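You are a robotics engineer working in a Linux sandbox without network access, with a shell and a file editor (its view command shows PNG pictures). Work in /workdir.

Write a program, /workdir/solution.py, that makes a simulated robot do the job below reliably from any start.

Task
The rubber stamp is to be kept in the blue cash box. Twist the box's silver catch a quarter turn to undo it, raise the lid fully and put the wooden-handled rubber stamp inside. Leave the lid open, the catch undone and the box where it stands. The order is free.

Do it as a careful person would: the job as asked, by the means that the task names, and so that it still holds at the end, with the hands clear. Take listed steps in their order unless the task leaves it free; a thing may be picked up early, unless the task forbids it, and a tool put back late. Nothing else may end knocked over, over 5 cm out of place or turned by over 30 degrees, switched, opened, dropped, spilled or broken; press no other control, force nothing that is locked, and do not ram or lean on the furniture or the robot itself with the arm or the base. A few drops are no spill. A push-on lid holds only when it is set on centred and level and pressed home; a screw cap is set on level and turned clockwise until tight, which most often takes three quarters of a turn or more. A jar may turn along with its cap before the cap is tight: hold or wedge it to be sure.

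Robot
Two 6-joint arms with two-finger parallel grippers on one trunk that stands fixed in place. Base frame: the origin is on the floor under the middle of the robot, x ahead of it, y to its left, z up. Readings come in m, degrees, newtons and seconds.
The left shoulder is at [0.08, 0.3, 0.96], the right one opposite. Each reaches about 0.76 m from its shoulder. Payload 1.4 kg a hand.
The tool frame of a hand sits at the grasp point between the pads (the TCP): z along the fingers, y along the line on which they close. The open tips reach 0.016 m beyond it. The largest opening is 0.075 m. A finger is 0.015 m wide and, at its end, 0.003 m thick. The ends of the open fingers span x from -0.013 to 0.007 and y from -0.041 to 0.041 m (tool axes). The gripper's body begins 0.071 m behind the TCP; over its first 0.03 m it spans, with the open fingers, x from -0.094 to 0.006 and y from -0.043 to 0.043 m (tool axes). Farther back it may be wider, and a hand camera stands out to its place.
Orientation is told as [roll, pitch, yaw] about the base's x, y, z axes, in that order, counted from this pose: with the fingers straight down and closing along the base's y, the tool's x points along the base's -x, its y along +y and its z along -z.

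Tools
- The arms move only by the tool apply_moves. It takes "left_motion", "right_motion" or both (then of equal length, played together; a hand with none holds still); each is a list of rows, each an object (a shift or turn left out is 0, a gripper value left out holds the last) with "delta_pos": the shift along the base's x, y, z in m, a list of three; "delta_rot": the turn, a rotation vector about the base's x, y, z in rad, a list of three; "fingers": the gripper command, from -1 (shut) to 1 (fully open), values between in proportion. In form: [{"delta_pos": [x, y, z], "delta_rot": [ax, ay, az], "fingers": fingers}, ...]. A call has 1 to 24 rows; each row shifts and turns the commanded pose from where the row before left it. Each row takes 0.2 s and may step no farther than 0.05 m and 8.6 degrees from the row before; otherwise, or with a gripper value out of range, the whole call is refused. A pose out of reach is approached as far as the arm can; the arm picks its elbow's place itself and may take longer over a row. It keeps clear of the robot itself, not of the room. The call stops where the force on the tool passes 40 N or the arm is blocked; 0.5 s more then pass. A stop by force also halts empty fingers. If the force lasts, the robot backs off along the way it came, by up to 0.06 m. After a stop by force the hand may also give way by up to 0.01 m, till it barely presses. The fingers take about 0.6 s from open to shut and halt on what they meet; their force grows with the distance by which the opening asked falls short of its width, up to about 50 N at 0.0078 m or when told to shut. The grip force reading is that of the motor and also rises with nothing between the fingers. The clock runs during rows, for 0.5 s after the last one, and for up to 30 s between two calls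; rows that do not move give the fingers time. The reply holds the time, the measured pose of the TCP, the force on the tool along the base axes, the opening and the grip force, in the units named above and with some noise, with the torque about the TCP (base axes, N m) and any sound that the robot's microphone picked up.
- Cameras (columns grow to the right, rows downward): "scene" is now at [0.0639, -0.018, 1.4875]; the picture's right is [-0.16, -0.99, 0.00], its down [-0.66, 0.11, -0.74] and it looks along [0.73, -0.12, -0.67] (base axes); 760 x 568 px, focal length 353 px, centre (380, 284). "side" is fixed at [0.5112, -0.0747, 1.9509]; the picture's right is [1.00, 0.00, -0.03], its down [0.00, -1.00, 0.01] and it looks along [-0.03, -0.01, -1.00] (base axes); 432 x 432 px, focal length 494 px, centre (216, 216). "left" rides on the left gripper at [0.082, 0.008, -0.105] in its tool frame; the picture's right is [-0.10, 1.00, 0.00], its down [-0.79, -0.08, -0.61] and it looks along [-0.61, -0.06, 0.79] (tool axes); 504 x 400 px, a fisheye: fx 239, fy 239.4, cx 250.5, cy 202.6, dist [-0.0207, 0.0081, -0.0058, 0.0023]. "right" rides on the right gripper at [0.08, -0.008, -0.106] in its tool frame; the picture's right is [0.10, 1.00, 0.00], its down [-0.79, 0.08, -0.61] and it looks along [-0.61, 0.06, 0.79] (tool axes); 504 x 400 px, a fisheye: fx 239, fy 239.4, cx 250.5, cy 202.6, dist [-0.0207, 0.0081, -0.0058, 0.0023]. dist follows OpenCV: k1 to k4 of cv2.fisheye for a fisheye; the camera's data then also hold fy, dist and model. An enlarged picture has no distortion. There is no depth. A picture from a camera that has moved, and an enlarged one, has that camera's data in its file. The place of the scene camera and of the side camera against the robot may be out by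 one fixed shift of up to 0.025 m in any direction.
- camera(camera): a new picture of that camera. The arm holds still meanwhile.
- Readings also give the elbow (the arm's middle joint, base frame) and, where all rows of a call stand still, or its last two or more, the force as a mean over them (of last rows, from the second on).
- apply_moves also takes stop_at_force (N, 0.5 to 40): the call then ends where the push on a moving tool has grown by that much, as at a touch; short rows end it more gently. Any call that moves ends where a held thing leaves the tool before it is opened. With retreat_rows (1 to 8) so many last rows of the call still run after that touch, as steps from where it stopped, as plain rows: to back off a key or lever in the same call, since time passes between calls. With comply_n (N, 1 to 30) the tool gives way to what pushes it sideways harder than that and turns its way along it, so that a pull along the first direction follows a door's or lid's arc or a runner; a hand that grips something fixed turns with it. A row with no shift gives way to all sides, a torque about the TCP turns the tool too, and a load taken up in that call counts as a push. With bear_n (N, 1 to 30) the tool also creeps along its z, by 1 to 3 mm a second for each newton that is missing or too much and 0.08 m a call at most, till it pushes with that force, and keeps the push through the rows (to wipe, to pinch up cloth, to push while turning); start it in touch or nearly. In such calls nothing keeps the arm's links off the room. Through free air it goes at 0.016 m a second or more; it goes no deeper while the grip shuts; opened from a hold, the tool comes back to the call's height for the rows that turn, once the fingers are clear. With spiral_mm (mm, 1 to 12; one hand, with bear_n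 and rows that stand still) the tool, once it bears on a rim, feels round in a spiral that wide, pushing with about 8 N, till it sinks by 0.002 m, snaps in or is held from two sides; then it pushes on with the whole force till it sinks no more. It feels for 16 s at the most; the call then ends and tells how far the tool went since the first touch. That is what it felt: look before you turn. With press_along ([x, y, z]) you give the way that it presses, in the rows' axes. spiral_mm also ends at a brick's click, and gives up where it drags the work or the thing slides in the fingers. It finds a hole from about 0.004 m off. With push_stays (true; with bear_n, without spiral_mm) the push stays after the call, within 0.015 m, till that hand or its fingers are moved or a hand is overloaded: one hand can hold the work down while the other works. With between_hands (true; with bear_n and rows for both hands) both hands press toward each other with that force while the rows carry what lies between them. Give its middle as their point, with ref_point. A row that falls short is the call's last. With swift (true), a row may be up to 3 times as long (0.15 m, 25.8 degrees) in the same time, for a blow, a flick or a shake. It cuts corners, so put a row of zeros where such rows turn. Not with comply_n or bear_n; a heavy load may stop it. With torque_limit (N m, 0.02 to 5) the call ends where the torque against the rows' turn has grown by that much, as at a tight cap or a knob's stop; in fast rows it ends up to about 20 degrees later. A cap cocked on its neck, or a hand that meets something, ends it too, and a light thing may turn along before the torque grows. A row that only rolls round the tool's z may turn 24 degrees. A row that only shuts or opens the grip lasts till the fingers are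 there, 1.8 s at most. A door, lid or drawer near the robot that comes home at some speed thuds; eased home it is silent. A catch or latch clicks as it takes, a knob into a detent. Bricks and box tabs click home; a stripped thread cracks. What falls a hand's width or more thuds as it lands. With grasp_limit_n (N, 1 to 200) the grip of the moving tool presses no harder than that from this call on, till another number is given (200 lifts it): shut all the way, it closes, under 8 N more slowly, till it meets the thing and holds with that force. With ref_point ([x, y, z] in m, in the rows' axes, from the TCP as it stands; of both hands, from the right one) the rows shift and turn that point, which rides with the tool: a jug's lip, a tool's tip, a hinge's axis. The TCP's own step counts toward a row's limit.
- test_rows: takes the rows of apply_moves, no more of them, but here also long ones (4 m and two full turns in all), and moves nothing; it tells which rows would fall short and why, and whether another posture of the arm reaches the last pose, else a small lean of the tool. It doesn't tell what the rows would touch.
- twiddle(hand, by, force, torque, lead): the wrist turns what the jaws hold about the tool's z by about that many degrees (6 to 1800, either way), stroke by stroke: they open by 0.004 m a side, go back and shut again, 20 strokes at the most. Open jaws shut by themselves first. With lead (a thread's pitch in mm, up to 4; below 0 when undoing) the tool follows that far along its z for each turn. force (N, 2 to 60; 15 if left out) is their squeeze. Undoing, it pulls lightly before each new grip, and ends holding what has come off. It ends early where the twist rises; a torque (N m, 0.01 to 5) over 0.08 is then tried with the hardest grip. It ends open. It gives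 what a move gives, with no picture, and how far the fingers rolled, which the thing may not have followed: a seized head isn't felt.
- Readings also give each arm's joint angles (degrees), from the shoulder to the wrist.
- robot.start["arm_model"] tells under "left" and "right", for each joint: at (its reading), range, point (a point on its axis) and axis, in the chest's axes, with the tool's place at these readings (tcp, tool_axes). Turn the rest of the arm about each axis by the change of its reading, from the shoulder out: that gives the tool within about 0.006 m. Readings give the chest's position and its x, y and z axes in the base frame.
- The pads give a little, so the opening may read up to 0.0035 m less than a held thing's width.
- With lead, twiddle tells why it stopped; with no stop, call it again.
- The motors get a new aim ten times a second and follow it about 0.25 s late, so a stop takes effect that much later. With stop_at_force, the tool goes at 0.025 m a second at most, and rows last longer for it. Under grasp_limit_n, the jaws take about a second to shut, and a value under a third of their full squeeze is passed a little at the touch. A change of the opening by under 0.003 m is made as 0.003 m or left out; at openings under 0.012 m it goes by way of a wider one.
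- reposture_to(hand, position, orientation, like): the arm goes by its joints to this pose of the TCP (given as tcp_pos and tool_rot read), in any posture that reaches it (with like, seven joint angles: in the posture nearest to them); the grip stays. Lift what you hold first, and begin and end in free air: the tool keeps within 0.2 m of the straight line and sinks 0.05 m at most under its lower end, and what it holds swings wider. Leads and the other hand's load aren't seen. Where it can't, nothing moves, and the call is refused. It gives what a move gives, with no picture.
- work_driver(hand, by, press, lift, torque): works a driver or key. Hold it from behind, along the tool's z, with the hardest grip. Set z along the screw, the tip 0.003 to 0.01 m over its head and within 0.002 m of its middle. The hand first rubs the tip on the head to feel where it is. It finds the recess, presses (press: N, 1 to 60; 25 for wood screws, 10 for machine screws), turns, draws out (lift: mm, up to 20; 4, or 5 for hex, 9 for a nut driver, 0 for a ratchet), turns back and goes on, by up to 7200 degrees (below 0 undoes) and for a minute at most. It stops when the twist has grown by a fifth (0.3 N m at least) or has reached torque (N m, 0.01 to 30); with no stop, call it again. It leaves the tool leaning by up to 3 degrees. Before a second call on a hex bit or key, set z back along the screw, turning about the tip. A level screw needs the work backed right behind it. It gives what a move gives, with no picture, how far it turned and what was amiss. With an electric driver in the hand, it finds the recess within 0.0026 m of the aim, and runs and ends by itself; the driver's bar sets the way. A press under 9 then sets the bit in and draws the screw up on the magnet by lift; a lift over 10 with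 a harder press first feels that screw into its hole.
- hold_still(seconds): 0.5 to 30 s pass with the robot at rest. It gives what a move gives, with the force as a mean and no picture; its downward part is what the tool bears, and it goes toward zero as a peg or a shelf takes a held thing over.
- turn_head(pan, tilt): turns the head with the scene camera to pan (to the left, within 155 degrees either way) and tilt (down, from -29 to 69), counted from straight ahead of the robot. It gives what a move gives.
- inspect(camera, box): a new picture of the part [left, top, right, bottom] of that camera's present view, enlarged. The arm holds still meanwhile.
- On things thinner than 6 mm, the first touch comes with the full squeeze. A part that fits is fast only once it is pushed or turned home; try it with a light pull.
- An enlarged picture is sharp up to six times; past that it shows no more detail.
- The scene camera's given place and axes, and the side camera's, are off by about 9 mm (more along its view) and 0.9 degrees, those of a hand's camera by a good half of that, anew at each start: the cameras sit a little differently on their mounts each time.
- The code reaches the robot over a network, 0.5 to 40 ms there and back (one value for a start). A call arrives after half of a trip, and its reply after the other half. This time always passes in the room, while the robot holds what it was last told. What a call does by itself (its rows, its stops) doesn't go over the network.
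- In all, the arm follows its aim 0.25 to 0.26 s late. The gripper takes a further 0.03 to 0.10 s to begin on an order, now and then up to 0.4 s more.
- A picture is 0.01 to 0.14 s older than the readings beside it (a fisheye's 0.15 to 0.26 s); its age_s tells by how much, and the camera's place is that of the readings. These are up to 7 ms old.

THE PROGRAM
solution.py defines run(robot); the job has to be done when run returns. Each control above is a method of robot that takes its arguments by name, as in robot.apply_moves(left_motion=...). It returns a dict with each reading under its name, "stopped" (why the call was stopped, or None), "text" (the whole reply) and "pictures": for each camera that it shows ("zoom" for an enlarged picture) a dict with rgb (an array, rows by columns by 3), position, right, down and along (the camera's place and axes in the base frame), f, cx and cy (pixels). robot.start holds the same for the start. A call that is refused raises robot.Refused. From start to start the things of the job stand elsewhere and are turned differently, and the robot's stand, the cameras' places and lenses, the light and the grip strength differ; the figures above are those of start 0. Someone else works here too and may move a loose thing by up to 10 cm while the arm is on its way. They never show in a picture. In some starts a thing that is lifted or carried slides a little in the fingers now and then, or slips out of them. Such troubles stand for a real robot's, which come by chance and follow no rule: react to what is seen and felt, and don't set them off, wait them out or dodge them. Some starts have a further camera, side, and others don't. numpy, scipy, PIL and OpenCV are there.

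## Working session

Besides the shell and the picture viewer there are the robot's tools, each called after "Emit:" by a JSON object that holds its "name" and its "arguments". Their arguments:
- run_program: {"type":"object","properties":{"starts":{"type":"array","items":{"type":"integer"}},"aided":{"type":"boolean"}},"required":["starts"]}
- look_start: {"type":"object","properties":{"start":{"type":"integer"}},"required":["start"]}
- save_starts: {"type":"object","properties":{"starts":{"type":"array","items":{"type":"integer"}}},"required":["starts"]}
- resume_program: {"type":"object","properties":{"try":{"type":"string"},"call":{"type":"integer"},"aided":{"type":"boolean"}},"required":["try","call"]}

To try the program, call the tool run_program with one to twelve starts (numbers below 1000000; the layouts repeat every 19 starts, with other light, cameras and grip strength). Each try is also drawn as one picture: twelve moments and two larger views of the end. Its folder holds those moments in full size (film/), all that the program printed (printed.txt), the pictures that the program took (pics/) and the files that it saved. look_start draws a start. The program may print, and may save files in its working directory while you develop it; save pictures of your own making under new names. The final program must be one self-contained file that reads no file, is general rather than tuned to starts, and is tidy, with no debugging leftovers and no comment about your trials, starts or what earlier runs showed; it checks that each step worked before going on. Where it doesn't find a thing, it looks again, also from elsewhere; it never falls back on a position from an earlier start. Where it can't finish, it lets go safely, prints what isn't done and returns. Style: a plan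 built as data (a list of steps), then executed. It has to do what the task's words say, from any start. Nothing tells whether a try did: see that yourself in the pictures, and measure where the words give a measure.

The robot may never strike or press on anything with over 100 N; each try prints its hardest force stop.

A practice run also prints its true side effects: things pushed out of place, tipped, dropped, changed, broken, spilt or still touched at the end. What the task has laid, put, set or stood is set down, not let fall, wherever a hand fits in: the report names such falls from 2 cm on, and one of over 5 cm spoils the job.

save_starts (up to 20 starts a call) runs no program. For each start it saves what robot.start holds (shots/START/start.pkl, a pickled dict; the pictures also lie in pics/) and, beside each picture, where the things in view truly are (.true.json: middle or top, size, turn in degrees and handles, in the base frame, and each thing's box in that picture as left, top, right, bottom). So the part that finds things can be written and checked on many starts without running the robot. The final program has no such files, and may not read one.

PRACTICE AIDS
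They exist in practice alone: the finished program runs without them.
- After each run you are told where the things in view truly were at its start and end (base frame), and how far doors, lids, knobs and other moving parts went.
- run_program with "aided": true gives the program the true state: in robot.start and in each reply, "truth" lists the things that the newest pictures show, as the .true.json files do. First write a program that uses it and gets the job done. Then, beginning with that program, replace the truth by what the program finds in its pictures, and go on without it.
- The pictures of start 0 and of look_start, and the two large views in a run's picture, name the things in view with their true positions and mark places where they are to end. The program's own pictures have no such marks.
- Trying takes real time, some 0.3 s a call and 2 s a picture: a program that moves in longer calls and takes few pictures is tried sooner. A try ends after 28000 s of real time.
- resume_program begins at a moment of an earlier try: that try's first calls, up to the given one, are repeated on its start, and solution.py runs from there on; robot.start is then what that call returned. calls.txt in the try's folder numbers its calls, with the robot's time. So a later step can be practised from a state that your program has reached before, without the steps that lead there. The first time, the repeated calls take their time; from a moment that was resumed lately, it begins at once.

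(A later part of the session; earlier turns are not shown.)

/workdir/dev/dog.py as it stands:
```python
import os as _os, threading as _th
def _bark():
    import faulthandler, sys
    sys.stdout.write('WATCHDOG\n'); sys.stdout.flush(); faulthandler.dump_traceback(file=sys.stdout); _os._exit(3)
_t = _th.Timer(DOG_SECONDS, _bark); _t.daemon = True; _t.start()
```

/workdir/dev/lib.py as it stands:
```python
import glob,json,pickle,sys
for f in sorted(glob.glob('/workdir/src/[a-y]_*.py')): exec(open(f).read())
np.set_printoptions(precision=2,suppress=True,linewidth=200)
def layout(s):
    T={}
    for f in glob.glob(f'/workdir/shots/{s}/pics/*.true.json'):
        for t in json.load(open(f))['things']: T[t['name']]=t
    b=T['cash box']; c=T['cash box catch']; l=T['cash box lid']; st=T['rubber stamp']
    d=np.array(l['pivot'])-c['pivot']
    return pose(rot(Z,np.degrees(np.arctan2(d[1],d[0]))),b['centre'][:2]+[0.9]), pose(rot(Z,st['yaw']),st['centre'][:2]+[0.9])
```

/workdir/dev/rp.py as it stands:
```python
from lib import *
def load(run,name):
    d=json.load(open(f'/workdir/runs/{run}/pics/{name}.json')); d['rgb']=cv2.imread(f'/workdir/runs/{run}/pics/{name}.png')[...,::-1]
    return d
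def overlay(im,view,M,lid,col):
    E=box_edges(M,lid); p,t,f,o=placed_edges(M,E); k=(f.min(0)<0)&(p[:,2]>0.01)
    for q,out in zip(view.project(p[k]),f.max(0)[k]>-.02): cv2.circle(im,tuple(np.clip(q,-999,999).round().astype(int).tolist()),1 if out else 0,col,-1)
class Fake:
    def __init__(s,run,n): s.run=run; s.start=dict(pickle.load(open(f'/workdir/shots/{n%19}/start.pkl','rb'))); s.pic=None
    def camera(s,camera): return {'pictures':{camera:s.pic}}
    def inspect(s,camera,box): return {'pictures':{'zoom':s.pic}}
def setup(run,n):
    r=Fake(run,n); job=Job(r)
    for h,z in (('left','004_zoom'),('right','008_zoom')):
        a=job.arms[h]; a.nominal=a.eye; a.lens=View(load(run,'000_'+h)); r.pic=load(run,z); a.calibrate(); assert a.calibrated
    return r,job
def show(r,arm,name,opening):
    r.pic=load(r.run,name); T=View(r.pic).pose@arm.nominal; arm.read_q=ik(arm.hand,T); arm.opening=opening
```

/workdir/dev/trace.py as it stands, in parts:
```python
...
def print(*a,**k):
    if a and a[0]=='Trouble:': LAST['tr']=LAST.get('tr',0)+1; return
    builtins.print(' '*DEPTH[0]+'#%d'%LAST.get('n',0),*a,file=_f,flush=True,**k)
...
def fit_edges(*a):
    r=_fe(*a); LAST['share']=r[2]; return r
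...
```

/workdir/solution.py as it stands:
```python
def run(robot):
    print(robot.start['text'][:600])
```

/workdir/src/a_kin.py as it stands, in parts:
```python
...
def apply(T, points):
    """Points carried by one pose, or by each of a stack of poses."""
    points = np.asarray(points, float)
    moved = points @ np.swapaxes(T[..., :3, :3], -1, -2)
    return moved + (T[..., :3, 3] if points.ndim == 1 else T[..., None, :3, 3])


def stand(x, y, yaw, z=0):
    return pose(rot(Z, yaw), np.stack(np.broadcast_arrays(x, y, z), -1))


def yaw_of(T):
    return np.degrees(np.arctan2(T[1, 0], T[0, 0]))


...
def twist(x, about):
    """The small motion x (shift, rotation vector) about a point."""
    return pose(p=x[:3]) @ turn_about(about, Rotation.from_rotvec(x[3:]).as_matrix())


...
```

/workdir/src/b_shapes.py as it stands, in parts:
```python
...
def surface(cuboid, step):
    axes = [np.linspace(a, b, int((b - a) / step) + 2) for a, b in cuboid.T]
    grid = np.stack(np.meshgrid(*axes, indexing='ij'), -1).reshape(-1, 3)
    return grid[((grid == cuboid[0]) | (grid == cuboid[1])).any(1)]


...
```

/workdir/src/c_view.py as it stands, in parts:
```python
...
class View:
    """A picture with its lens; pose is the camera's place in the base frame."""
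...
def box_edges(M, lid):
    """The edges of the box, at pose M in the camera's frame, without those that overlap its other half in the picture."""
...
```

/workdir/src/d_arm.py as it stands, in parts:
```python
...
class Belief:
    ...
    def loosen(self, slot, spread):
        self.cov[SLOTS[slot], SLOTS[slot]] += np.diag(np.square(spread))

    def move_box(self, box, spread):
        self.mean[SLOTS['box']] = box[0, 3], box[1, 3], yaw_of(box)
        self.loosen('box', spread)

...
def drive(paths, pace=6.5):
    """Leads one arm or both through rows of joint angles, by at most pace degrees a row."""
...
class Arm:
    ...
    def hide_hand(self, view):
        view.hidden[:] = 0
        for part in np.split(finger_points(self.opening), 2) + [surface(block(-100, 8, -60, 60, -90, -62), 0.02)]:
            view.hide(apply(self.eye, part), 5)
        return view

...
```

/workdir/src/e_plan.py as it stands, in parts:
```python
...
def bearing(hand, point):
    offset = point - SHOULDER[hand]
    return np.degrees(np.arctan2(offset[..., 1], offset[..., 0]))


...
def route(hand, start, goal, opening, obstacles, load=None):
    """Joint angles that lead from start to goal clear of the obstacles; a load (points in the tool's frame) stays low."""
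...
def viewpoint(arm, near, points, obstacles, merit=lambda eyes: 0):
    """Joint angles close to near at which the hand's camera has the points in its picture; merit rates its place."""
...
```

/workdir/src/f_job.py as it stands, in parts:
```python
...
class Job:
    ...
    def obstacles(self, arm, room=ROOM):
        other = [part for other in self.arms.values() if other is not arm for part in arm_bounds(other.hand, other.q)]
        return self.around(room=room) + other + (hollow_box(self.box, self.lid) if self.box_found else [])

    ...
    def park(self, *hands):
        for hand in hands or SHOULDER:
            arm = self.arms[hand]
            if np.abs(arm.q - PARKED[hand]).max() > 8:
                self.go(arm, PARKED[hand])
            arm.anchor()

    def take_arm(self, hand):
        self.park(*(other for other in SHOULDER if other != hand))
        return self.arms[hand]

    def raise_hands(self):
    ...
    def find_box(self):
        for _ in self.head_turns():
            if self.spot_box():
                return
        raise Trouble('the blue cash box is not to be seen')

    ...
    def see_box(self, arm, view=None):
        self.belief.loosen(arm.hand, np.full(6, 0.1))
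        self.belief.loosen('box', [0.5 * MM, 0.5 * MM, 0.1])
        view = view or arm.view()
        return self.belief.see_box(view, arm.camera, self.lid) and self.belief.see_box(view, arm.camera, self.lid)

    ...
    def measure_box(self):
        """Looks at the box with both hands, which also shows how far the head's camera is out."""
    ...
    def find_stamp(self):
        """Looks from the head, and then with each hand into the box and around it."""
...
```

```bash
cd /workdir; cat src/c_view.py | sed -n 1,215p
```

```text
# ---------------------------------------------------------------- pictures

def blur(image, pixels):
    return cv2.GaussianBlur(image, (0, 0), pixels)


class View:
    """A picture with its lens; pose is the camera's place in the base frame."""

    def __init__(self, picture):
        self.rgb = blur(picture['rgb'].astype(np.float32), 0.7)
        u, _, vt = np.linalg.svd(np.stack([picture['right'], picture['down'], picture['along']], 1))
        self.pose = pose(u @ vt, picture['position'])
        self.focal = np.array([picture['f'], picture.get('fy', picture['f'])])
        self.centre = np.array([picture['cx'], picture['cy']]) - 0.5
        self.fisheye = np.r_[picture['dist'][::-1], 1] if picture.get('model') == 'fisheye' else None
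        self.blue = 2 * np.log((self.rgb[..., 2] + 6) / (self.rgb[..., 1] + 6))
        self.red = np.log((self.rgb[..., 0] + 4) / (self.rgb[..., 1] + 4))
        self.light = np.log(self.rgb.mean(2) + 8)
        self.hidden = np.zeros(self.light.shape, np.float32)

    def project(self, points):
        """Pixels of points given in the camera's frame."""
        if self.fisheye is None:
            scale = 1 / np.maximum(points[..., 2], MM)
        else:
            r = np.hypot(points[..., 0], points[..., 1]) + 1e-9
            angle = np.arctan2(r, points[..., 2])
            scale = angle * np.polyval(self.fisheye, angle ** 2) / r
        return self.centre + self.focal * points[..., :2] * scale[..., None]

    def rays(self, pixels):
        """Unit rays in the camera's frame."""
        m = (np.asarray(pixels, float) - self.centre) / self.focal
        r = np.linalg.norm(m, axis=-1, keepdims=True) + 1e-9
        angle = np.arctan(r)
        for _ in range(0 if self.fisheye is None else 6):
            angle = r / np.polyval(self.fisheye, angle ** 2)
        return np.concatenate([m / r * np.sin(angle), np.cos(angle)], -1)

    @staticmethod
    def at(image, pixels):
        return map_coordinates(image, [pixels[..., 1], pixels[..., 0]], order=1, mode='nearest')

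    def shows(self, pixels):
        size = np.array(self.light.shape[::-1])
        inside = np.all((pixels > 3) & (pixels < size - 4), -1) & (self.at(self.hidden, pixels) < 0.1)
        if self.fisheye is not None:
            inside &= np.linalg.norm(pixels - self.centre, axis=-1) < size[0] / 2 - 5
        return inside

    def leeway(self):
        """A function that tells how many pixels points in the camera's frame lie inside the usable picture."""
        pad = 300
        usable = np.pad(self.shows(np.indices(self.light.shape)[::-1].transpose(1, 2, 0)), pad).astype(np.uint8)
        depth = cv2.distanceTransform(usable, cv2.DIST_L2, 3) - cv2.distanceTransform(1 - usable, cv2.DIST_L2, 3)
        return lambda points: self.at(depth, pad + self.project(unit(points) + np.maximum(-unit(points), 0) * Z))

    def frame(self, points, grow=0.55):
        """The part of the picture to enlarge for points in the camera's frame."""
        pixels, size = self.project(points), np.array(self.light.shape[::-1])
        half = np.clip(np.max(np.ptp(pixels, axis=0) / size) * grow + 0.01, 0.08, 0.5) * size
        middle = np.clip((pixels.min(0) + pixels.max(0)) / 2, half, size - half)
        return np.r_[middle - half, middle + half]

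    def hull(self, points, scale=1):
        return cv2.convexHull(np.round(np.clip(self.project(points) * scale, -4000, 4000)).astype(np.int32))

    def hide(self, points, grow):
        """Marks what lies behind a convex body (points in the camera's frame) as unseen."""
        points = points[points[:, 2] > 0.01]
        if len(points) > 2:
            hull = self.hull(points)
            cv2.fillConvexPoly(self.hidden, hull, 1)
            cv2.polylines(self.hidden, [hull], True, 1, 2 * grow)

    def hide_before(self, point, obstacles):
        """Hides those obstacles that may stand between the camera and a point, all in the camera's frame."""
        for frame, (low, high) in obstacles:
            both = apply(inv(frame), [point, np.zeros(3)])
            if not np.any((both < low).all(0) | (both > high).all(0)):
                self.hide(apply(frame, surface(np.array([low, high]), 0.03)), 2)


def take_picture(robot, camera, zoom=None):
    if zoom is None:
        return View(robot.camera(camera=camera)['pictures'][camera])
    return View(robot.inspect(camera=camera, box=[int(v) for v in zoom])['pictures']['zoom'])


def cuboid_edges(cuboid, step=0.005, margin=0.004):
    """Points along the twelve edges, each with its tangent and the normals of the two faces there."""
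    rows, axes = [], np.eye(3)
    for a, i, j in ((0, 1, 2), (1, 2, 0), (2, 0, 1)):
        for t in np.arange(cuboid[0, a] + margin, cuboid[1, a] - 0.75 * margin, step):
            for u, v in itertools.product((0, 1), repeat=2):
                point = t * axes[a] + cuboid[u, i] * axes[i] + cuboid[v, j] * axes[j]
                rows.append([point, axes[a], (2 * u - 1) * axes[i], (2 * v - 1) * axes[j]])
    return np.array(rows)


def placed_edges(M, edges):
    """For edges at poses M in a camera's frame: points, tangents, how their two faces look away, and outward directions."""
    points = apply(M, edges[:, 0])
    tangent, first, second = (edges[:, k] @ np.swapaxes(M[..., :3, :3], -1, -2) for k in (1, 2, 3))
    return points, tangent, np.stack([dot(first, unit(points)), dot(second, unit(points))]), first + second


def box_edges(M, lid):
    """The edges of the box, at pose M in the camera's frame, without those that overlap its other half in the picture."""
    if lid == 0:
        return cuboid_edges(SHUT_BOX)
    turn = lid_pose(lid)
    tray, top = cuboid_edges(TRAY), cuboid_edges(LID) @ turn[:3, :3].T
    top[:, 0] += turn[:3, 3]
    kept = []
    for edges, other in ((tray, (turn, LID)), (top, (pose(), TRAY))):
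        eye, grown = inv(M)[:3, 3], (other[0], other[1] + [[-0.008], [0.008]])
        kept.append(edges[in_sight(eye[None], eye + 9 * (edges[:, 0] - eye), [grown])[0]])
    return np.vstack(kept)


def edge_candidates(view, M, edges, reach):
    """Looks across each visible model edge for the outline or a crease of a blue body."""
    points, tangent, facing, outward = placed_edges(M, edges)
    pixels = view.project(points)
    use = (facing.min(0) < 0) & view.shows(pixels) & (unit(points)[:, 2] > 0.3)
    points, pixels, outline = points[use], pixels[use], facing.max(0)[use] > -0.02
    along = unit(view.project(points + MM * tangent[use]) - pixels)
    normal = along[:, ::-1] * [1, -1]
    normal *= np.sign(dot(normal, view.project(points + MM * outward[use]) - pixels))[:, None]
    steps = np.arange(-reach - 4, reach + 4.1, 0.5)
    grid = pixels[:, None] + steps[:, None] * normal[:, None]
    blue, light = (np.mean([view.at(image, grid + k * along[:, None]) for k in (-1.5, 0, 1.5)], 0)
                   for image in (view.blue, view.light))
    slope = 6 * np.hypot(gaussian_filter1d(light, 1.2, order=1), 0.4 * gaussian_filter1d(blue, 1.2, order=1))
    before, after = np.roll(slope, 1, 1), np.roll(slope, -1, 1)
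    inner, outer = (np.roll(gaussian_filter1d(blue, 2), k, 1) for k in (6, -6))
    as_outline = ramp(inner - outer, 0.15, 0.6) * ramp(inner, -0.9, -0.4) * ramp(-outer, -0.1, 0.35)
    as_crease = 0.6 * ramp(np.minimum(inner, outer), -0.7, -0.3) * ramp(np.maximum(inner, outer), -0.1, 0.2)
    weight = ramp(slope, 0.06, 0.3) * np.where(outline[:, None], as_outline, as_crease)
    weight *= (slope >= np.maximum(before, after)) & view.shows(grid) & (np.abs(steps) <= reach)
    offset = steps + np.clip(0.25 * (before - after) / np.minimum(before - 2 * slope + after, -1e-6), -0.5, 0.5)
    best = np.argsort(-weight, axis=1)[:, :4]
    return edges[use, 0], pixels, normal, np.take_along_axis(offset, best, 1), np.take_along_axis(weight, best, 1), outline


def fit_edges(view, place, spread, edges):
    """Fits x so that the edges, put into the camera's frame by place(x), lie on the picture's.

    spread is how far x may be from zero. Returns x, its covariance and the share of the outline that was found.
    """
    x, random = np.zeros(len(spread)), np.random.default_rng(0)
    for reach, widths, tries in ((50, (16, 11, 8, 5, 3), 40), (16, (6, 4, 3, 2, 1.5), 13),
                                 (5, (2, 1.2, 0.8), 1), (3, (0.8, 0.6, 0.6), 1)):
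        points, pixels, normal, offset, weight, outline = edge_candidates(view, place(x), edges, reach)
        if outline.sum() < 20:
            return x, np.diag(spread ** 2), 0
        J = np.stack([np.sum((view.project(apply(place(x + 1e-5 * e), points)) - pixels) * normal, 1) / 1e-5
                      for e in np.eye(len(x))], 1)
        moves = random.normal(size=(tries, len(x))) * spread * reach / 70
        moves[0] = 0
        for width in np.repeat(widths, 3):
            gap = offset - (moves @ J.T)[..., None]
            vote = weight * np.exp(-0.5 * (gap / width) ** 2)
            total = vote.sum(2)
            trust = total / (total + 0.1) / (3 * width) ** 2
            pull = trust * (vote * gap).sum(2) / (total + 1e-9)
            stiffness = (trust[:, None] * J.T) @ J + np.diag(spread ** -2)
            moves += np.linalg.solve(stiffness, (pull @ J - (x + moves) / spread ** 2)[..., None])[..., 0]
        best = np.argmax(vote.max(2).sum(1) - np.sum(((x + moves) / spread) ** 2, 1))
        x = x + moves[best]
    return x, np.linalg.inv(stiffness[best]), np.mean(total[best, outline] > 0.1)


def blue_cover(view):
    """A score for how well a box, at a pose in the camera's frame and with its lid at an angle, covers the picture's blue."""
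    votes = cv2.resize((ramp(view.blue, -0.25, 0.15) - 0.5) * (1 - view.hidden), None, None, 1 / 3, 1 / 3, cv2.INTER_AREA)

    def score(M, lid):
        mask = np.zeros(votes.shape, np.uint8)
        for frame, cuboid in ((M, TRAY), (M @ lid_pose(lid), LID)):
            cv2.fillConvexPoly(mask, view.hull(apply(frame, corners(cuboid)), 1 / 3), 1)
        return votes[mask > 0].sum()

    return score


def spine(part):
    """Points along the middle of a long cuboid."""
    size = np.ptp(part, axis=0)
    return part.mean(0) + np.linspace(-0.4, 0.4, 9)[:, None] * size * (size == size.max())


def silver_votes(view, M):
    """How well the silver parts of the shut box, at pose M in the camera's frame, show where they should."""
    points = np.array([[spine(part) + shift for shift in 2 * MM * np.array([0 * Z, Z, -Z, Y, -Y])]
                       for part in (TAB, WING, HOOK, *HINGE_BARS)])
    flat, eye = points.reshape(-1, 3), inv(M)[None, :3, 3]
    pixels = view.project(apply(M, flat))
    seen = in_sight(eye, flat, [(pose(), SHUT_BOX + [[-1.5 * MM], [1.5 * MM]])])[0] & view.shows(pixels)
    on_box = ~in_sight(eye, 2 * flat - eye, [(pose(), SHUT_BOX + [[3 * MM], [-3 * MM]])])[0]
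    blue = view.at(view.blue, pixels)
    votes = seen * (ramp(-blue, -0.25, 0) * np.maximum(ramp(blue, -0.95, -0.7), on_box) - 0.45)
    return votes.reshape(points.shape[:3]).sum(2).max(1).sum()


def edge_map(width, *images):
    """The edges of blurred images, each as a vector at twice the angle of its slope, so that their sign plays no part."""
    slopes = sum(np.square(cv2.Sobel(image, -1, 1, 0) + 1j * cv2.Sobel(image, -1, 0, 1)) * (width / 8) ** 2 for image in images)
    strongest = cv2.dilate(np.abs(slopes), np.ones((2 * int(2 * width) + 1,) * 2))
    edges = slopes / (0.018 ** 2 + 0.5 * np.abs(slopes) + 0.5 * strongest)
    return np.dstack([edges.real, edges.imag]).astype(np.float32)
```

```bash
cd /workdir/dev; sed -i "s/(('left','004_zoom'),('right','008_zoom'))/zip(('left','right'),[os.path.basename(f)[:-4] for f in sorted(glob.glob(f'\/workdir\/runs\/{run}\/pics\/*zoom.png'))[:2]])/; s/^from lib import \*/from lib import *\nimport os/" rp.py; cat > t4.py <<'E'
from rp import *
r,job=setup('024_start42',42); b=job.belief; a=job.arms['left']
b.move_box(stand(.695,.084,-116,0.9),[.001,.001,.5]); job.box_found=True
tip=lambda: apply(inv(job.box)@a.tool,TIP_Z*Z)*1e3
ims=[]
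for n in ('097_left','101_left','108_left','125_left'):
    show(r,a,n,0.075); v=a.hide_hand(View(r.pic)); b.loosen('left',np.full(6,.5)); t0=tip()
    im=r.pic['rgb'][...,::-1].copy(); overlay(im,v,inv(a.camera(b.mean))@job.box,0,(0,0,255))
    ok=job.see_box(a,v); print(n,ok,t0,tip(),a.error,'true-read',(a.tool-fk('left',a.read_q))[:3,3]*1e3)
    overlay(im,v,inv(a.camera(b.mean))@job.box,0,(0,255,0)); ims.append(im)
cv2.imwrite('../view/a.png',cv2.resize(np.vstack([np.hstack(ims[:2]),np.hstack(ims[2:])]),None,fx=1.3,fy=1.3))
E
python3 t4.py
```

```text
097_left True [-215.58 -150.74  114.11] [-209.72 -157.39  121.23] [-0.01 -1.84  0.48  1.82  1.76  4.79] true-read [-6.24 -2.2   7.54]
101_left False [-151.22   14.94  110.05] [-151.22   14.94  110.05] [-0.01 -1.84  0.48  1.82  1.76  4.79] true-read [-1.6   3.45  7.78]
108_left False [-125.3    20.48   78.41] [-125.3    20.48   78.41] [-0.01 -1.84  0.48  1.82  1.76  4.79] true-read [-1.01  3.67  7.51]
125_left False [-147.33 -102.97   94.27] [-147.33 -102.97   94.27] [-0.01 -1.84  0.48  1.82  1.76  4.79] true-read [-0.4   2.83  7.12]
```

View /workdir/view/a.png

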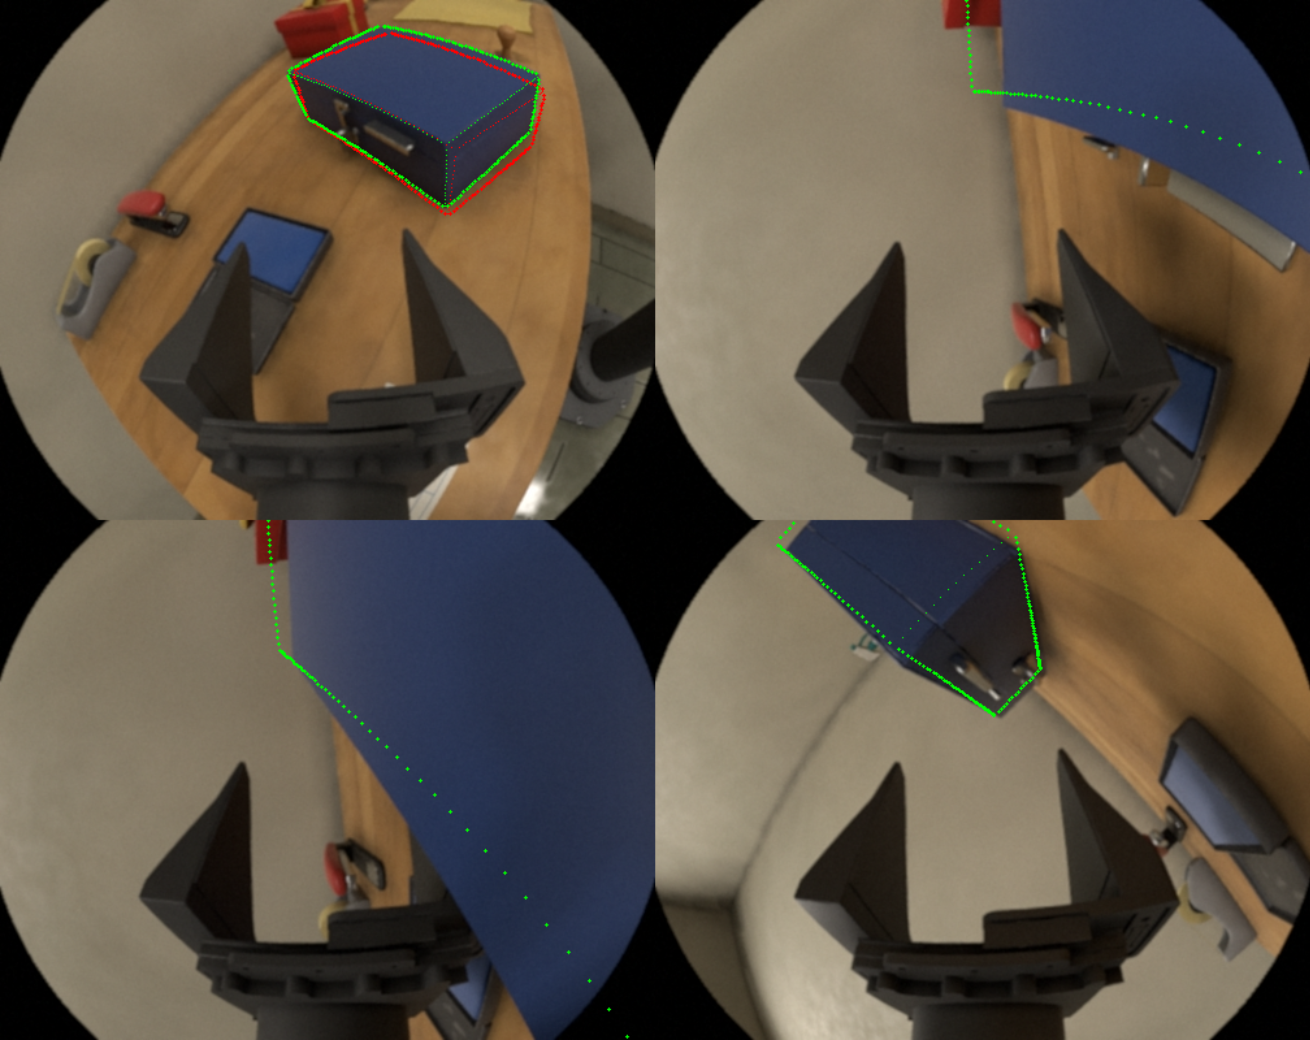

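```bash
cd /workdir/dev; cat build.sh; cat > gather.py <<'E'


import pickle
def run(robot):
    truth={t['name']:t for t in robot.start['truth']}
    job=Job(robot); job.raise_hands(); job.find_box(); job.measure_box(); job.find_stamp()
    rng=np.random.default_rng(int(abs(job.box[0,3])*1e5)); data=[]; B=job.box
    for hand in SHOULDER:
        arm=job.take_arm(hand)
        for k in range(22):
            near=np.array([bearing(hand,B[:3,3])+rng.uniform(-35,35),rng.uniform(0,70),rng.uniform(30,100),rng.uniform(-30,50),rng.uniform(-50,50),rng.uniform(-110,110)])
            points=apply(B,surface(SHUT_BOX,0.09))
            try:
                goal=viewpoint(arm,near,points,job.obstacles(arm),lambda e:-5*np.abs(np.linalg.norm(e-points.mean(0),axis=1)-0.27))
                path=route(hand,arm.q,goal,arm.opening,job.obstacles(arm)); drive({arm:path})
            except Trouble as e:
                print(e); continue
            view=arm.view(); M=inv(arm.camera(job.belief.mean))@B
            for spread in (1,0.5,0.3):
                u,cov,share=fit_edges(view,lambda u:twist(u,np.zeros(3))@M,spread*np.repeat([0.015,0.06],3),box_edges(M,0))
                M=twist(u,np.zeros(3))@M
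            data.append(dict(hand=hand,q=arm.read_q,eye=arm.eye,M=M,cov=cov,share=share,path=path[-4:]-arm.error,cmd=ik(hand,arm.aim),opening=arm.opening))
            pickle.dump((truth,B,data),open('gather.pkl','wb'))
    job.park()
E
./build.sh 1200 gather.py; tail -5 ../solution.py
```

```text
#!/bin/bash
# build.sh seconds test.py  -> dev build with watchdog
cd /workdir/src; (echo "DOG_SECONDS=$1"; cat ../dev/dog.py; cat [a-y]_*.py; cat ../dev/$2) > ../solution.py
                u,cov,share=fit_edges(view,lambda u:twist(u,np.zeros(3))@M,spread*np.repeat([0.015,0.06],3),box_edges(M,0))
                M=twist(u,np.zeros(3))@M
            data.append(dict(hand=hand,q=arm.read_q,eye=arm.eye,M=M,cov=cov,share=share,path=path[-4:]-arm.error,cmd=ik(hand,arm.aim),opening=arm.opening))
            pickle.dump((truth,B,data),open('gather.pkl','wb'))
    job.park()
```

Emit:
{"name": "run_program", "arguments": {"starts": [48,43,46,26], "aided": true}}

```text
start 48: the program ran to its end; ended at 236 s after 161 calls; force stops 0; side effects: none; picture: runs/026_start48/film.png
truly, at the start (base frame, m): cash box catch middle [0.704, 0.13, 0.937], turned to 0.0 degrees (shut 0.0, open 90.0); cash box lid middle [0.672, 0.044, 0.976], turned to -0.0 degrees (shut 0.0, open 105.0); rubber stamp middle [0.704, -0.159, 0.939], turned 83.0 degrees; cash box middle [0.673, 0.039, 0.927], turned -107.0 degrees; stock card middle [0.62, 0.39, 0.9], turned -90.0 degrees; top side drawer unit drawer middle [0.762, 0.2, 0.773], slid to 0.0 (shut 0.0, open 0.475); ink pad middle [0.81, 0.3, 0.908], turned 0.0 degrees; microfibre cloth middle [0.751, -0.529, 0.903], its own corners [[0.581, -0.695, 0.903], [0.905, -0.697, 0.904], [0.913, -0.374, 0.903], [0.59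, -0.372, 0.905]], 100% lying open; side cupboard door middle [0.565, -0.402, 0.485], turned to 0.0 degrees (shut 0.0, open 108.0); coin middle [0.83, -0.19, 0.901], turned 60.0 degrees
truly, at the end (base frame, m): cash box catch middle [0.704, 0.13, 0.937], turned to 0.0 degrees (shut 0.0, open 90.0); cash box lid middle [0.672, 0.044, 0.976], turned to -0.0 degrees (shut 0.0, open 105.0); rubber stamp middle [0.704, -0.159, 0.939], turned 83.0 degrees; cash box middle [0.673, 0.039, 0.927], turned -107.0 degrees; stock card middle [0.62, 0.39, 0.9], turned -90.0 degrees
truly, parts that move: cash box catch turns from 0 (shut) to 90 (open) degrees: 0 at the start, 0 to 0 on the way, 0 at the end; cash box lid turns from 0 (shut) to 105 (open) degrees: -0 at the start, -0 to -0 on the way, -0 at the end; top side drawer unit drawer slides from 0 (shut) to 475 (open) mm: 0 at the start, 0 to 0 on the way, 0 at the end; side cupboard door turns from 0 (shut) to 108 (open) degrees: 0 at the start, 0 to 0 on the way, 0 at the end; stapler arm turns from 0 (shut) to 9 (open) degrees: -0 at the start, -0 to -0 on the way, -0 at the end; second side drawer unit drawer slides from 0 (shut) to 475 (open) mm: 0 at the start, 0 to 0 on the way, 0 at the end

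start 43: the program ran to its end; ended at 251 s after 165 calls; force stops 0; side effects: none; picture: runs/026_start43/film.png
truly, at the start (base frame, m): cash box catch middle [0.45, -0.017, 0.937], turned to 0.0 degrees (shut 0.0, open 90.0); cash box lid middle [0.541, -0.034, 0.976], turned to -0.0 degrees (shut 0.0, open 105.0); rubber stamp middle [0.734, -0.177, 0.939], turned -96.0 degrees; cash box middle [0.545, -0.032, 0.927], turned -8.0 degrees; stock card middle [0.57, 0.34, 0.9], turned -90.0 degrees; top side drawer unit drawer middle [0.712, 0.15, 0.773], slid to 0.0 (shut 0.0, open 0.475); ink pad middle [0.76, 0.25, 0.908], turned 0.0 degrees; coin middle [0.78, -0.24, 0.901], turned 60.0 degrees; coin middle [0.78, -0.2, 0.901], turned 30.0 degrees; coin middle [0.78, -0.16, 0.901], turned 0.0 degrees; microfibre cloth middle [0.701, -0.579, 0.903], its own corners [[0.531, -0.745, 0.903], [0.855, -0.747, 0.904], [0.863, -0.424, 0.903], [0.54, -0.422, 0.905]], 100% lying open; second side drawer unit drawer middle [0.712, 0.15, 0.619], slid to 0.0 (shut 0.0, open 0.475); side cupboard door middle [0.515, -0.452, 0.485], turned to 0.0 degrees (shut 0.0, open 108.0)
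truly, at the end (base frame, m): cash box catch middle [0.45, -0.017, 0.937], turned to 0.0 degrees (shut 0.0, open 90.0); cash box lid middle [0.541, -0.034, 0.976], turned to -0.0 degrees (shut 0.0, open 105.0); rubber stamp middle [0.734, -0.177, 0.939], turned -96.0 degrees; cash box middle [0.545, -0.032, 0.927], turned -8.0 degrees; stock card middle [0.57, 0.34, 0.9], turned -90.0 degrees
truly, parts that move: cash box catch turns from 0 (shut) to 90 (open) degrees: 0 at the start, 0 to 0 on the way, 0 at the end; cash box lid turns from 0 (shut) to 105 (open) degrees: -0 at the start, -0 to -0 on the way, -0 at the end; top side drawer unit drawer slides from 0 (shut) to 475 (open) mm: 0 at the start, 0 to 0 on the way, 0 at the end; second side drawer unit drawer slides from 0 (shut) to 475 (open) mm: 0 at the start, 0 to 0 on the way, 0 at the end; side cupboard door turns from 0 (shut) to 108 (open) degrees: 0 at the start, 0 to 0 on the way, 0 at the end

start 46: the program ran to its end; ended at 252 s after 167 calls; force stops 0; side effects: none; picture: runs/026_start46/film.png
truly, at the start (base frame, m): cash box catch middle [0.568, 0.047, 0.937], turned to 0.0 degrees (shut 0.0, open 90.0); cash box lid middle [0.565, -0.045, 0.976], turned to -0.0 degrees (shut 0.0, open 105.0); rubber stamp middle [0.782, -0.091, 0.939], turned -41.0 degrees; cash box middle [0.568, -0.049, 0.927], turned -89.0 degrees; stock card middle [0.57, 0.34, 0.9], turned -90.0 degrees; top side drawer unit drawer middle [0.712, 0.15, 0.773], slid to 0.0 (shut 0.0, open 0.475); ink pad middle [0.76, 0.25, 0.908], turned 0.0 degrees; coin middle [0.78, -0.24, 0.901], turned 60.0 degrees; coin middle [0.78, -0.2, 0.901], turned 30.0 degrees; coin middle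 [0.78, -0.16, 0.901], turned 0.0 degrees; microfibre cloth middle [0.701, -0.579, 0.903], its own corners [[0.531, -0.745, 0.903], [0.855, -0.747, 0.904], [0.863, -0.424, 0.903], [0.54, -0.422, 0.905]], 100% lying open; second side drawer unit drawer middle [0.712, 0.15, 0.619], slid to 0.0 (shut 0.0, open 0.475); side cupboard door middle [0.515, -0.452, 0.485], turned to 0.0 degrees (shut 0.0, open 108.0)
truly, at the end (base frame, m): cash box catch middle [0.568, 0.047, 0.937], turned to 0.0 degrees (shut 0.0, open 90.0); cash box lid middle [0.565, -0.045, 0.976], turned to -0.0 degrees (shut 0.0, open 105.0); rubber stamp middle [0.782, -0.091, 0.939], turned -41.0 degrees; cash box middle [0.568, -0.049, 0.927], turned -89.0 degrees; stock card middle [0.57, 0.34, 0.9], turned -90.0 degrees; microfibre cloth middle [0.701, -0.579, 0.903], its own corners [[0.531, -0.745, 0.903], [0.855, -0.747, 0.904], [0.863, -0.424, 0.903], [0.54, -0.422, 0.905]], 100% lying open; ink pad middle [0.76, 0.25, 0.908], turned 0.0 degrees
truly, parts that move: cash box catch turns from 0 (shut) to 90 (open) degrees: 0 at the start, 0 to 0 on the way, 0 at the end; cash box lid turns from 0 (shut) to 105 (open) degrees: -0 at the start, -0 to -0 on the way, -0 at the end; top side drawer unit drawer slides from 0 (shut) to 475 (open) mm: 0 at the start, 0 to 0 on the way, 0 at the end; second side drawer unit drawer slides from 0 (shut) to 475 (open) mm: 0 at the start, 0 to 0 on the way, 0 at the end; side cupboard door turns from 0 (shut) to 108 (open) degrees: 0 at the start, 0 to 0 on the way, 0 at the end; stapler arm turns from 0 (shut) to 9 (open) degrees: -0 at the start, -0 to -0 on the way, -0 at the end

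start 26: the program ran to its end; ended at 256 s after 165 calls; force stops 0; side effects: none; picture: runs/026_start26/film.png
truly, at the start (base frame, m): cash box catch middle [0.521, -0.063, 0.937], turned to 0.0 degrees (shut 0.0, open 90.0); cash box lid middle [0.609, -0.034, 0.976], turned to -0.0 degrees (shut 0.0, open 105.0); rubber stamp middle [0.676, -0.27, 0.939], turned 120.0 degrees; cash box middle [0.612, -0.03, 0.927], turned 21.0 degrees; stock card middle [0.57, 0.34, 0.9], turned -90.0 degrees; top side drawer unit drawer middle [0.712, 0.15, 0.773], slid to 0.0 (shut 0.0, open 0.475); ink pad middle [0.76, 0.25, 0.908], turned 0.0 degrees; coin middle [0.78, -0.24, 0.901], turned 60.0 degrees; coin middle [0.78, -0.2, 0.901], turned 30.0 degrees; coin middle [0.78, -0.16, 0.901], turned 0.0 degrees; microfibre cloth middle [0.701, -0.579, 0.903], its own corners [[0.531, -0.745, 0.903], [0.855, -0.747, 0.904], [0.863, -0.424, 0.903], [0.54, -0.422, 0.905]], 100% lying open; side cupboard door middle [0.515, -0.452, 0.485], turned to 0.0 degrees (shut 0.0, open 108.0); second side drawer unit drawer middle [0.712, 0.15, 0.619], slid to 0.0 (shut 0.0, open 0.475)
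truly, at the end (base frame, m): cash box catch middle [0.521, -0.063, 0.937], turned to 0.0 degrees (shut 0.0, open 90.0); cash box lid middle [0.609, -0.034, 0.976], turned to -0.0 degrees (shut 0.0, open 105.0); rubber stamp middle [0.676, -0.27, 0.939], turned 120.0 degrees; cash box middle [0.612, -0.03, 0.927], turned 21.0 degrees; stock card middle [0.57, 0.34, 0.9], turned -90.0 degrees; microfibre cloth middle [0.701, -0.579, 0.903], its own corners [[0.531, -0.745, 0.903], [0.855, -0.747, 0.904], [0.863, -0.424, 0.903], [0.54, -0.422, 0.905]], 100% lying open
truly, parts that move: cash box catch turns from 0 (shut) to 90 (open) degrees: 0 at the start, 0 to 0 on the way, 0 at the end; cash box lid turns from 0 (shut) to 105 (open) degrees: -0 at the start, -0 to -0 on the way, -0 at the end; top side drawer unit drawer slides from 0 (shut) to 475 (open) mm: 0 at the start, 0 to 0 on the way, 0 at the end; side cupboard door turns from 0 (shut) to 108 (open) degrees: 0 at the start, 0 to 0 on the way, 0 at the end; second side drawer unit drawer slides from 0 (shut) to 475 (open) mm: 0 at the start, 0 to 0 on the way, 0 at the end; stapler arm turns from 0 (shut) to 9 (open) degrees: -0 at the start, -0 to -0 on the way, -0 at the end
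```

```bash
cd /workdir/dev; cat > g1.py <<'E'
from lib import *
np.set_printoptions(precision=1,suppress=True,linewidth=200,floatmode='fixed')
def loadall():
    S=[]
    for f in sorted(glob.glob('../runs/026_*/gather.pkl')):
        truth,B,data=pickle.load(open(f,'rb'))
        b=truth['cash box']; TB=stand(*b['centre'][:2],b['yaw'],0.9)
        if abs(yaw_of(inv(TB)@B))>90: TB=TB@stand(0,0,180)
        for hand in SHOULDER:
            S.append((f[8:19],hand,TB,[d for d in data if d['hand']==hand and d['share']>0.85]))
    return S
if __name__=='__main__':
  for name,hand,TB,D in loadall()[:3]:
    print(name,hand,len(D))
    for d in sorted(D,key=lambda d:d['q'][5]):
        T=TB@inv(d['M'])@d['eye']; e=ik(hand,T)-d['q']
        print('q',d['q'].round().astype(int),'e',e,'tip',(T-fk(hand,d['q']))[:3,3]*1e3,'dir',np.sign(d['path'][-1]-d['path'][-3]).astype(int),'sd',(np.sqrt(np.diag(d['cov']))[:3].max()*1e3).round(1))
E
python3 g1.py
```

```text
026_start26 left 22
q [-45  23  83  41  37 -79] e [-1.9 -2.3  3.7 -4.0  2.7  1.4] tip [-7.8 -4.8  5.4] dir [-1  1 -1  1  1 -1] sd 1.7
q [-29  37  47  65  13 -53] e [-1.9 -1.8  1.9 -1.6  2.7  0.5] tip [-5.5 -7.6  7.5] dir [ 1  1 -1  1 -1 -1] sd 1.0
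q [-35  38  47  56  14 -48] e [-2.2 -1.6  1.9 -1.9  3.1  0.8] tip [-7.0 -9.1  7.0] dir [ 1  1 -1  1 -1 -1] sd 1.6
q [-26  23  76  42   6 -46] e [-2.1 -2.6  3.3 -3.0  3.1  0.7] tip [-6.8 -6.5  5.9] dir [ 1  1 -1  1  1 -1] sd 0.6
q [-36  18  88  14   7 -43] e [-2.0 -2.2  3.3 -3.4  3.0  1.5] tip [-9.3 -5.1  5.3] dir [ 1  1 -1  1 -1 -1] sd 1.2
q [-40  24  78  31  23 -42] e [-2.1 -2.1  3.4 -3.5  3.0  1.3] tip [-8.7 -6.0  5.2] dir [-1 -1  1  1  1 -1] sd 1.2
q [-49  31  73  28  44 -40] e [-2.2 -2.2  4.0 -4.1  2.8  1.6] tip [-12.5  -6.1   5.6] dir [ 1  1 -1  1 -1 -1] sd 1.6
q [-52  26  88  13  55 -36] e [-2.0 -1.9  3.5 -4.3  2.8  2.1] tip [-12.2  -3.2   6.2] dir [-1  1  1  1  1  1] sd 2.0
q [-34  29  66  38   6 -35] e [-1.7 -2.5  4.1 -3.8  2.9  1.2] tip [-5.8 -4.1  4.0] dir [-1 -1  1 -1  1 -1] sd 1.1
q [-29  21  83  24  -8 -30] e [-1.8 -2.2  3.0 -3.0  3.3  1.2] tip [-5.5 -3.9  4.5] dir [-1 -1  1 -1  1 -1] sd 0.7
q [-45  18  97   7  26 -27] e [-2.0 -1.7  2.4 -2.7  3.1  1.3] tip [-9.4 -3.1  6.2] dir [-1 -1  1 -1  1  1] sd 1.2
q [-54  26  97   1  65 -23] e [-1.9 -1.6  2.7 -2.9  2.6  1.4] tip [-13.1  -1.7   6.0] dir [-1  1  1 -1  1 -1] sd 2.2
q [-34  20  87  15  27  12] e [-2.1 -2.2  2.8 -2.4  3.2  1.1] tip [-11.3  -4.9   8.5] dir [ 1  1 -1  1  1  1] sd 0.6
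q [-25  34  58  45  -9  17] e [-1.1 -1.5  1.1 -0.8  2.0  1.1] tip [-3.4 -3.2  7.9] dir [ 1  1 -1  1 -1  1] sd 0.9
q [-11  37  60  40 -40  27] e [-0.6 -2.4  3.5 -2.6  1.8  1.9] tip [-1.5  0.4  2.9] dir [-1  1 -1  1  1 -1] sd 1.1
q [ -7  22  95  11 -57  29] e [-0.8 -3.2  5.0 -5.3  2.3  0.2] tip [-4.9 -1.3  2.3] dir [ 1  1  1 -1 -1  1] sd 2.1
q [-10  30  73  38 -50  42] e [-0.8 -2.0  2.6 -2.0  2.0  2.0] tip [-1.8 -1.6  1.7] dir [ 1  1  1 -1 -1  1] sd 1.4
q [ -6  47  51  28 -59  58] e [-0.8 -3.2  5.3 -3.7  2.3  1.9] tip [-2.7 -2.8  3.7] dir [ 1  1 -1  1 -1 -1] sd 0.5
q [-43  33  66  32  17  95] e [-2.1 -1.4  1.9 -2.1  3.7  1.0] tip [-10.3  -7.1  10.6] dir [ 1  1 -1  1  1 -1] sd 1.7
q [-44  27  80  19  17  97] e [-2.1 -1.3  1.5 -1.6  3.7  1.0] tip [-10.7  -5.8  10.7] dir [ 1 -1 -1  1 -1  1] sd 1.2
q [-50  21  85  26  22 103] e [-2.3 -0.6  0.3 -0.7  4.4  0.5] tip [-9.9 -5.8 11.2] dir [-1 -1  1 -1  1  1] sd 1.7
q [-44   1 122  -8  10 111] e [-2.4 -1.9  1.1 -0.8  4.6  1.2] tip [-10.8  -0.9  12.5] dir [-1  1  1 -1  1  1] sd 1.1
026_start26 right 20
q [  49   40   55   49  -33 -110] e [-0.3  0.4 -1.2  1.6  0.2  2.2] tip [ 0.4 -4.4 -1.0] dir [ 1  1 -1  1 -1 -1] sd 1.5
q [ 13  21  77  42  42 -44] e [-0.6 -0.5  0.7  0.5  0.3  2.0] tip [-3.9 -4.6 -0.7] dir [-1  1  1  1  1 -1] sd 0.9
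q [ 12   8 112 -15  14 -42] e [-0.5 -0.3  0.7  0.1  0.8  2.2] tip [-3.1 -1.8 -4.2] dir [-1 -1  1 -1  1 -1] sd 0.7
q [ 12  24  83  11  16 -41] e [-0.3 -0.6  1.5 -0.7  0.1  2.3] tip [-3.9 -1.6 -4.0] dir [-1 -1  1 -1  1 -1] sd 0.5
q [ 13  35  54  50  31 -37] e [-0.3  0.9 -2.5  2.9 -0.2  2.0] tip [-3.0 -2.9  1.2] dir [-1  1 -1  1  1 -1] sd 0.8
q [ 20   5 117  -8  18 -13] e [-0.6 -0.8  1.7 -0.8  1.0  1.8] tip [-5.1 -3.2 -3.1] dir [-1 -1  1 -1  1 -1] sd 2.0
q [ 39   7 121 -19 -20  -5] e [ 0.2 -0.6  1.8 -1.4 -0.9  2.1] tip [-4.3 -2.4 -4.3] dir [ 1  1  1 -1 -1 -1] sd 2.2
q [22 24 74 34  5 -3] e [-0.6 -1.1  2.0 -0.7  0.4  2.0] tip [-3.7 -4.2 -2.3] dir [ 1 -1 -1  1 -1  1] sd 1.4
q [25 17 85 25 -1  2] e [-0.2 -1.0  1.7 -0.4  0.2  2.0] tip [-4.8 -1.9 -2.2] dir [-1  1 -1  1  1 -1] sd 1.7
q [ 35   7 116 -11 -27   8] e [ 0.3 -0.8  2.4 -2.0 -1.0  2.1] tip [-5.0 -1.6 -4.0] dir [ 1 -1  1 -1 -1 -1] sd 2.2
q [20 12 91 23 26 10] e [-0.2 -1.1  1.5 -0.1  0.0  2.2] tip [-5.4 -2.6 -1.1] dir [-1  1 -1  1  1 -1] sd 1.8
q [28 30 57 49 -3 10] e [-0.0 -1.5  2.6 -0.9 -0.5  2.5] tip [-4.3 -2.4 -1.5] dir [ 1  1 -1  1 -1  1] sd 1.9
q [ 38  19  84  25 -27  10] e [ 0.2 -0.5  1.3 -0.4 -0.8  2.4] tip [-3.3 -1.0 -3.4] dir [ 1  1 -1 -1 -1  1] sd 1.7
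q [ 22   5 117 -11  10  13] e [ 0.0 -1.3  2.8 -2.0 -0.4  2.2] tip [-6.7 -2.1 -3.5] dir [-1 -1  1 -1  1 -1] sd 2.3
q [ 39  33  58  47 -29  18] e [ 0.0 -1.1  2.4 -1.1 -0.4  2.4] tip [-2.6 -1.3 -3.3] dir [ 1  1  1 -1 -1 -1] sd 1.4
q [ 35  28  65  45 -29  26] e [ 0.1 -0.9  1.9 -0.7 -0.5  2.5] tip [-3.0 -1.1 -2.6] dir [ 1  1 -1  1 -1  1] sd 1.5
q [ 5 28 85  6 66 31] e [-0.5 -0.5  1.0  0.1  0.5  2.0] tip [-3.7 -3.3 -0.5] dir [-1 -1  1 -1  1  1] sd 1.1
q [ 39  22  83  29 -37  32] e [ 0.2 -0.2  0.9 -0.0 -0.9  2.7] tip [-2.3 -0.2 -3.4] dir [ 1  1  1  1 -1  1] sd 1.3
q [ 42  31  64  52 -48  56] e [-0.0 -0.5  1.5 -0.6 -0.2  2.4] tip [-0.8 -1.0 -2.6] dir [ 1  1  1 -1 -1  1] sd 0.8
q [  1  50  40  80  47 102] e [-0.1  0.1 -1.1  1.2 -0.4  2.6] tip [ 1.2 -2.0  3.2] dir [-1  1 -1  1  1  1] sd 1.6
026_start43 left 22
q [-39  26  64  62  18 -55] e [-1.6 -1.6  2.0 -1.5  1.9  0.0] tip [-6.2 -4.6  3.6] dir [-1 -1  1  1  1 -1] sd 1.7
q [-47  18  81  37  26 -35] e [-1.7 -1.3  1.8 -1.5  2.4  0.1] tip [-7.3 -3.8  4.0] dir [-1  1  1 -1  1 -1] sd 1.8
q [-39  30  53  61  10 -35] e [-1.4 -0.6 -0.2  0.1  1.5  0.2] tip [-5.6 -5.2  6.1] dir [ 1  1 -1  1  1 -1] sd 2.0
q [-56  16  95  21  45 -31] e [-1.8 -0.5  0.7 -0.5  2.5 -0.4] tip [-8.2 -3.8  3.6] dir [-1  1 -1  1  1 -1] sd 1.9
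q [-57  16 100  13  44 -31] e [-1.9 -1.2  2.5 -3.0  2.9  0.5] tip [-9.3 -2.4  3.1] dir [-1  1 -1 -1  1 -1] sd 1.9
q [-56  15 100  13  41 -28] e [-2.0 -1.4  3.1 -3.6  3.0  0.8] tip [-9.6 -2.0  2.4] dir [-1 -1  1 -1  1 -1] sd 2.0
q [-49  11  98  20  28 -27] e [-1.6 -1.4  1.9 -1.8  2.1  0.5] tip [-7.3 -2.2  4.0] dir [-1 -1  1 -1  1 -1] sd 1.9
q [-32  16  82  38  -2 -24] e [-1.3 -2.3  2.9 -2.3  1.7  0.8] tip [-6.4 -2.1  4.0] dir [ 1 -1  1 -1  1 -1] sd 1.4
q [-53   9 110   5  32 -21] e [-1.9 -1.6  2.4 -2.6  2.2  0.8] tip [-9.8 -2.5  3.9] dir [ 1 -1  1 -1 -1  1] sd 2.1
q [-31  14  87  34  -6 -20] e [-1.2 -2.3  2.8 -2.3  1.7  0.8] tip [-6.0 -1.8  3.8] dir [ 1 -1 -1  1 -1  1] sd 1.3
q [-14  15  96  18 -56 -13] e [-0.3 -2.2  2.6 -2.2  1.3  1.0] tip [-3.4  1.2  1.1] dir [-1  1 -1 -1 -1 -1] sd 0.7
q [-37  -3 124  -6   2 -12] e [-1.2 -2.5  3.4 -3.5  1.6  1.5] tip [-7.0  1.5  4.4] dir [-1 -1  1 -1  1 -1] sd 1.5
q [-45  17  84  36  12 -11] e [-1.4 -1.9  2.7 -2.4  2.2  0.4] tip [-5.7 -1.9  3.6] dir [-1 -1  1 -1 -1  1] sd 1.6
q [-34  20  73  46 -10  -7] e [-1.2 -1.2  0.4 -0.3  2.1  0.3] tip [-3.5 -1.9  6.4] dir [-1  1 -1  1 -1  1] sd 1.3
q [ -4  30  76  40 -47  -1] e [-0.3 -2.6  3.6 -2.9  1.2  1.0] tip [-3.8  0.3  1.2] dir [ 1  1 -1  1  1  1] sd 0.6
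q [-38  16  80  42   0   9] e [-1.1 -2.3  3.0 -2.6  1.8  0.6] tip [-4.5 -0.7  4.6] dir [-1  1 -1  1  1  1] sd 1.1
q [-23  17  82  39 -25  25] e [-0.7 -2.9  4.0 -3.6  1.3  0.5] tip [-4.0 -0.5  3.5] dir [ 1  1 -1  1 -1  1] sd 0.7
q [-11  42  49  56 -43  29] e [-0.4 -3.7  6.3 -4.7  1.1  0.7] tip [-2.6  0.0  1.5] dir [ 1  1 -1  1 -1  1] sd 0.7
q [-16  37  50  60 -36  53] e [-0.3 -3.6  5.9 -4.6  0.8  0.6] tip [-1.8 -0.1  3.2] dir [ 1  1 -1  1 -1  1] sd 1.0
q [ -4  16  99  34 -61  71] e [-0.1 -2.2  3.0 -3.4  0.6  0.5] tip [-1.7  0.9  2.2] dir [ 1  1  1  1 -1  1] sd 0.7
q [-39  26  63  54  -1 101] e [-0.6 -2.5  3.4 -3.1  0.6  0.9] tip [-3.8 -2.3  7.8] dir [-1  1 -1  1 -1  1] sd 2.1
q [-56  21  90  22  34 103] e [-1.0 -1.9  2.2 -2.2  0.7  1.1] tip [-7.8 -1.9  8.2] dir [-1  1  1  1  1  1] sd 1.7
```

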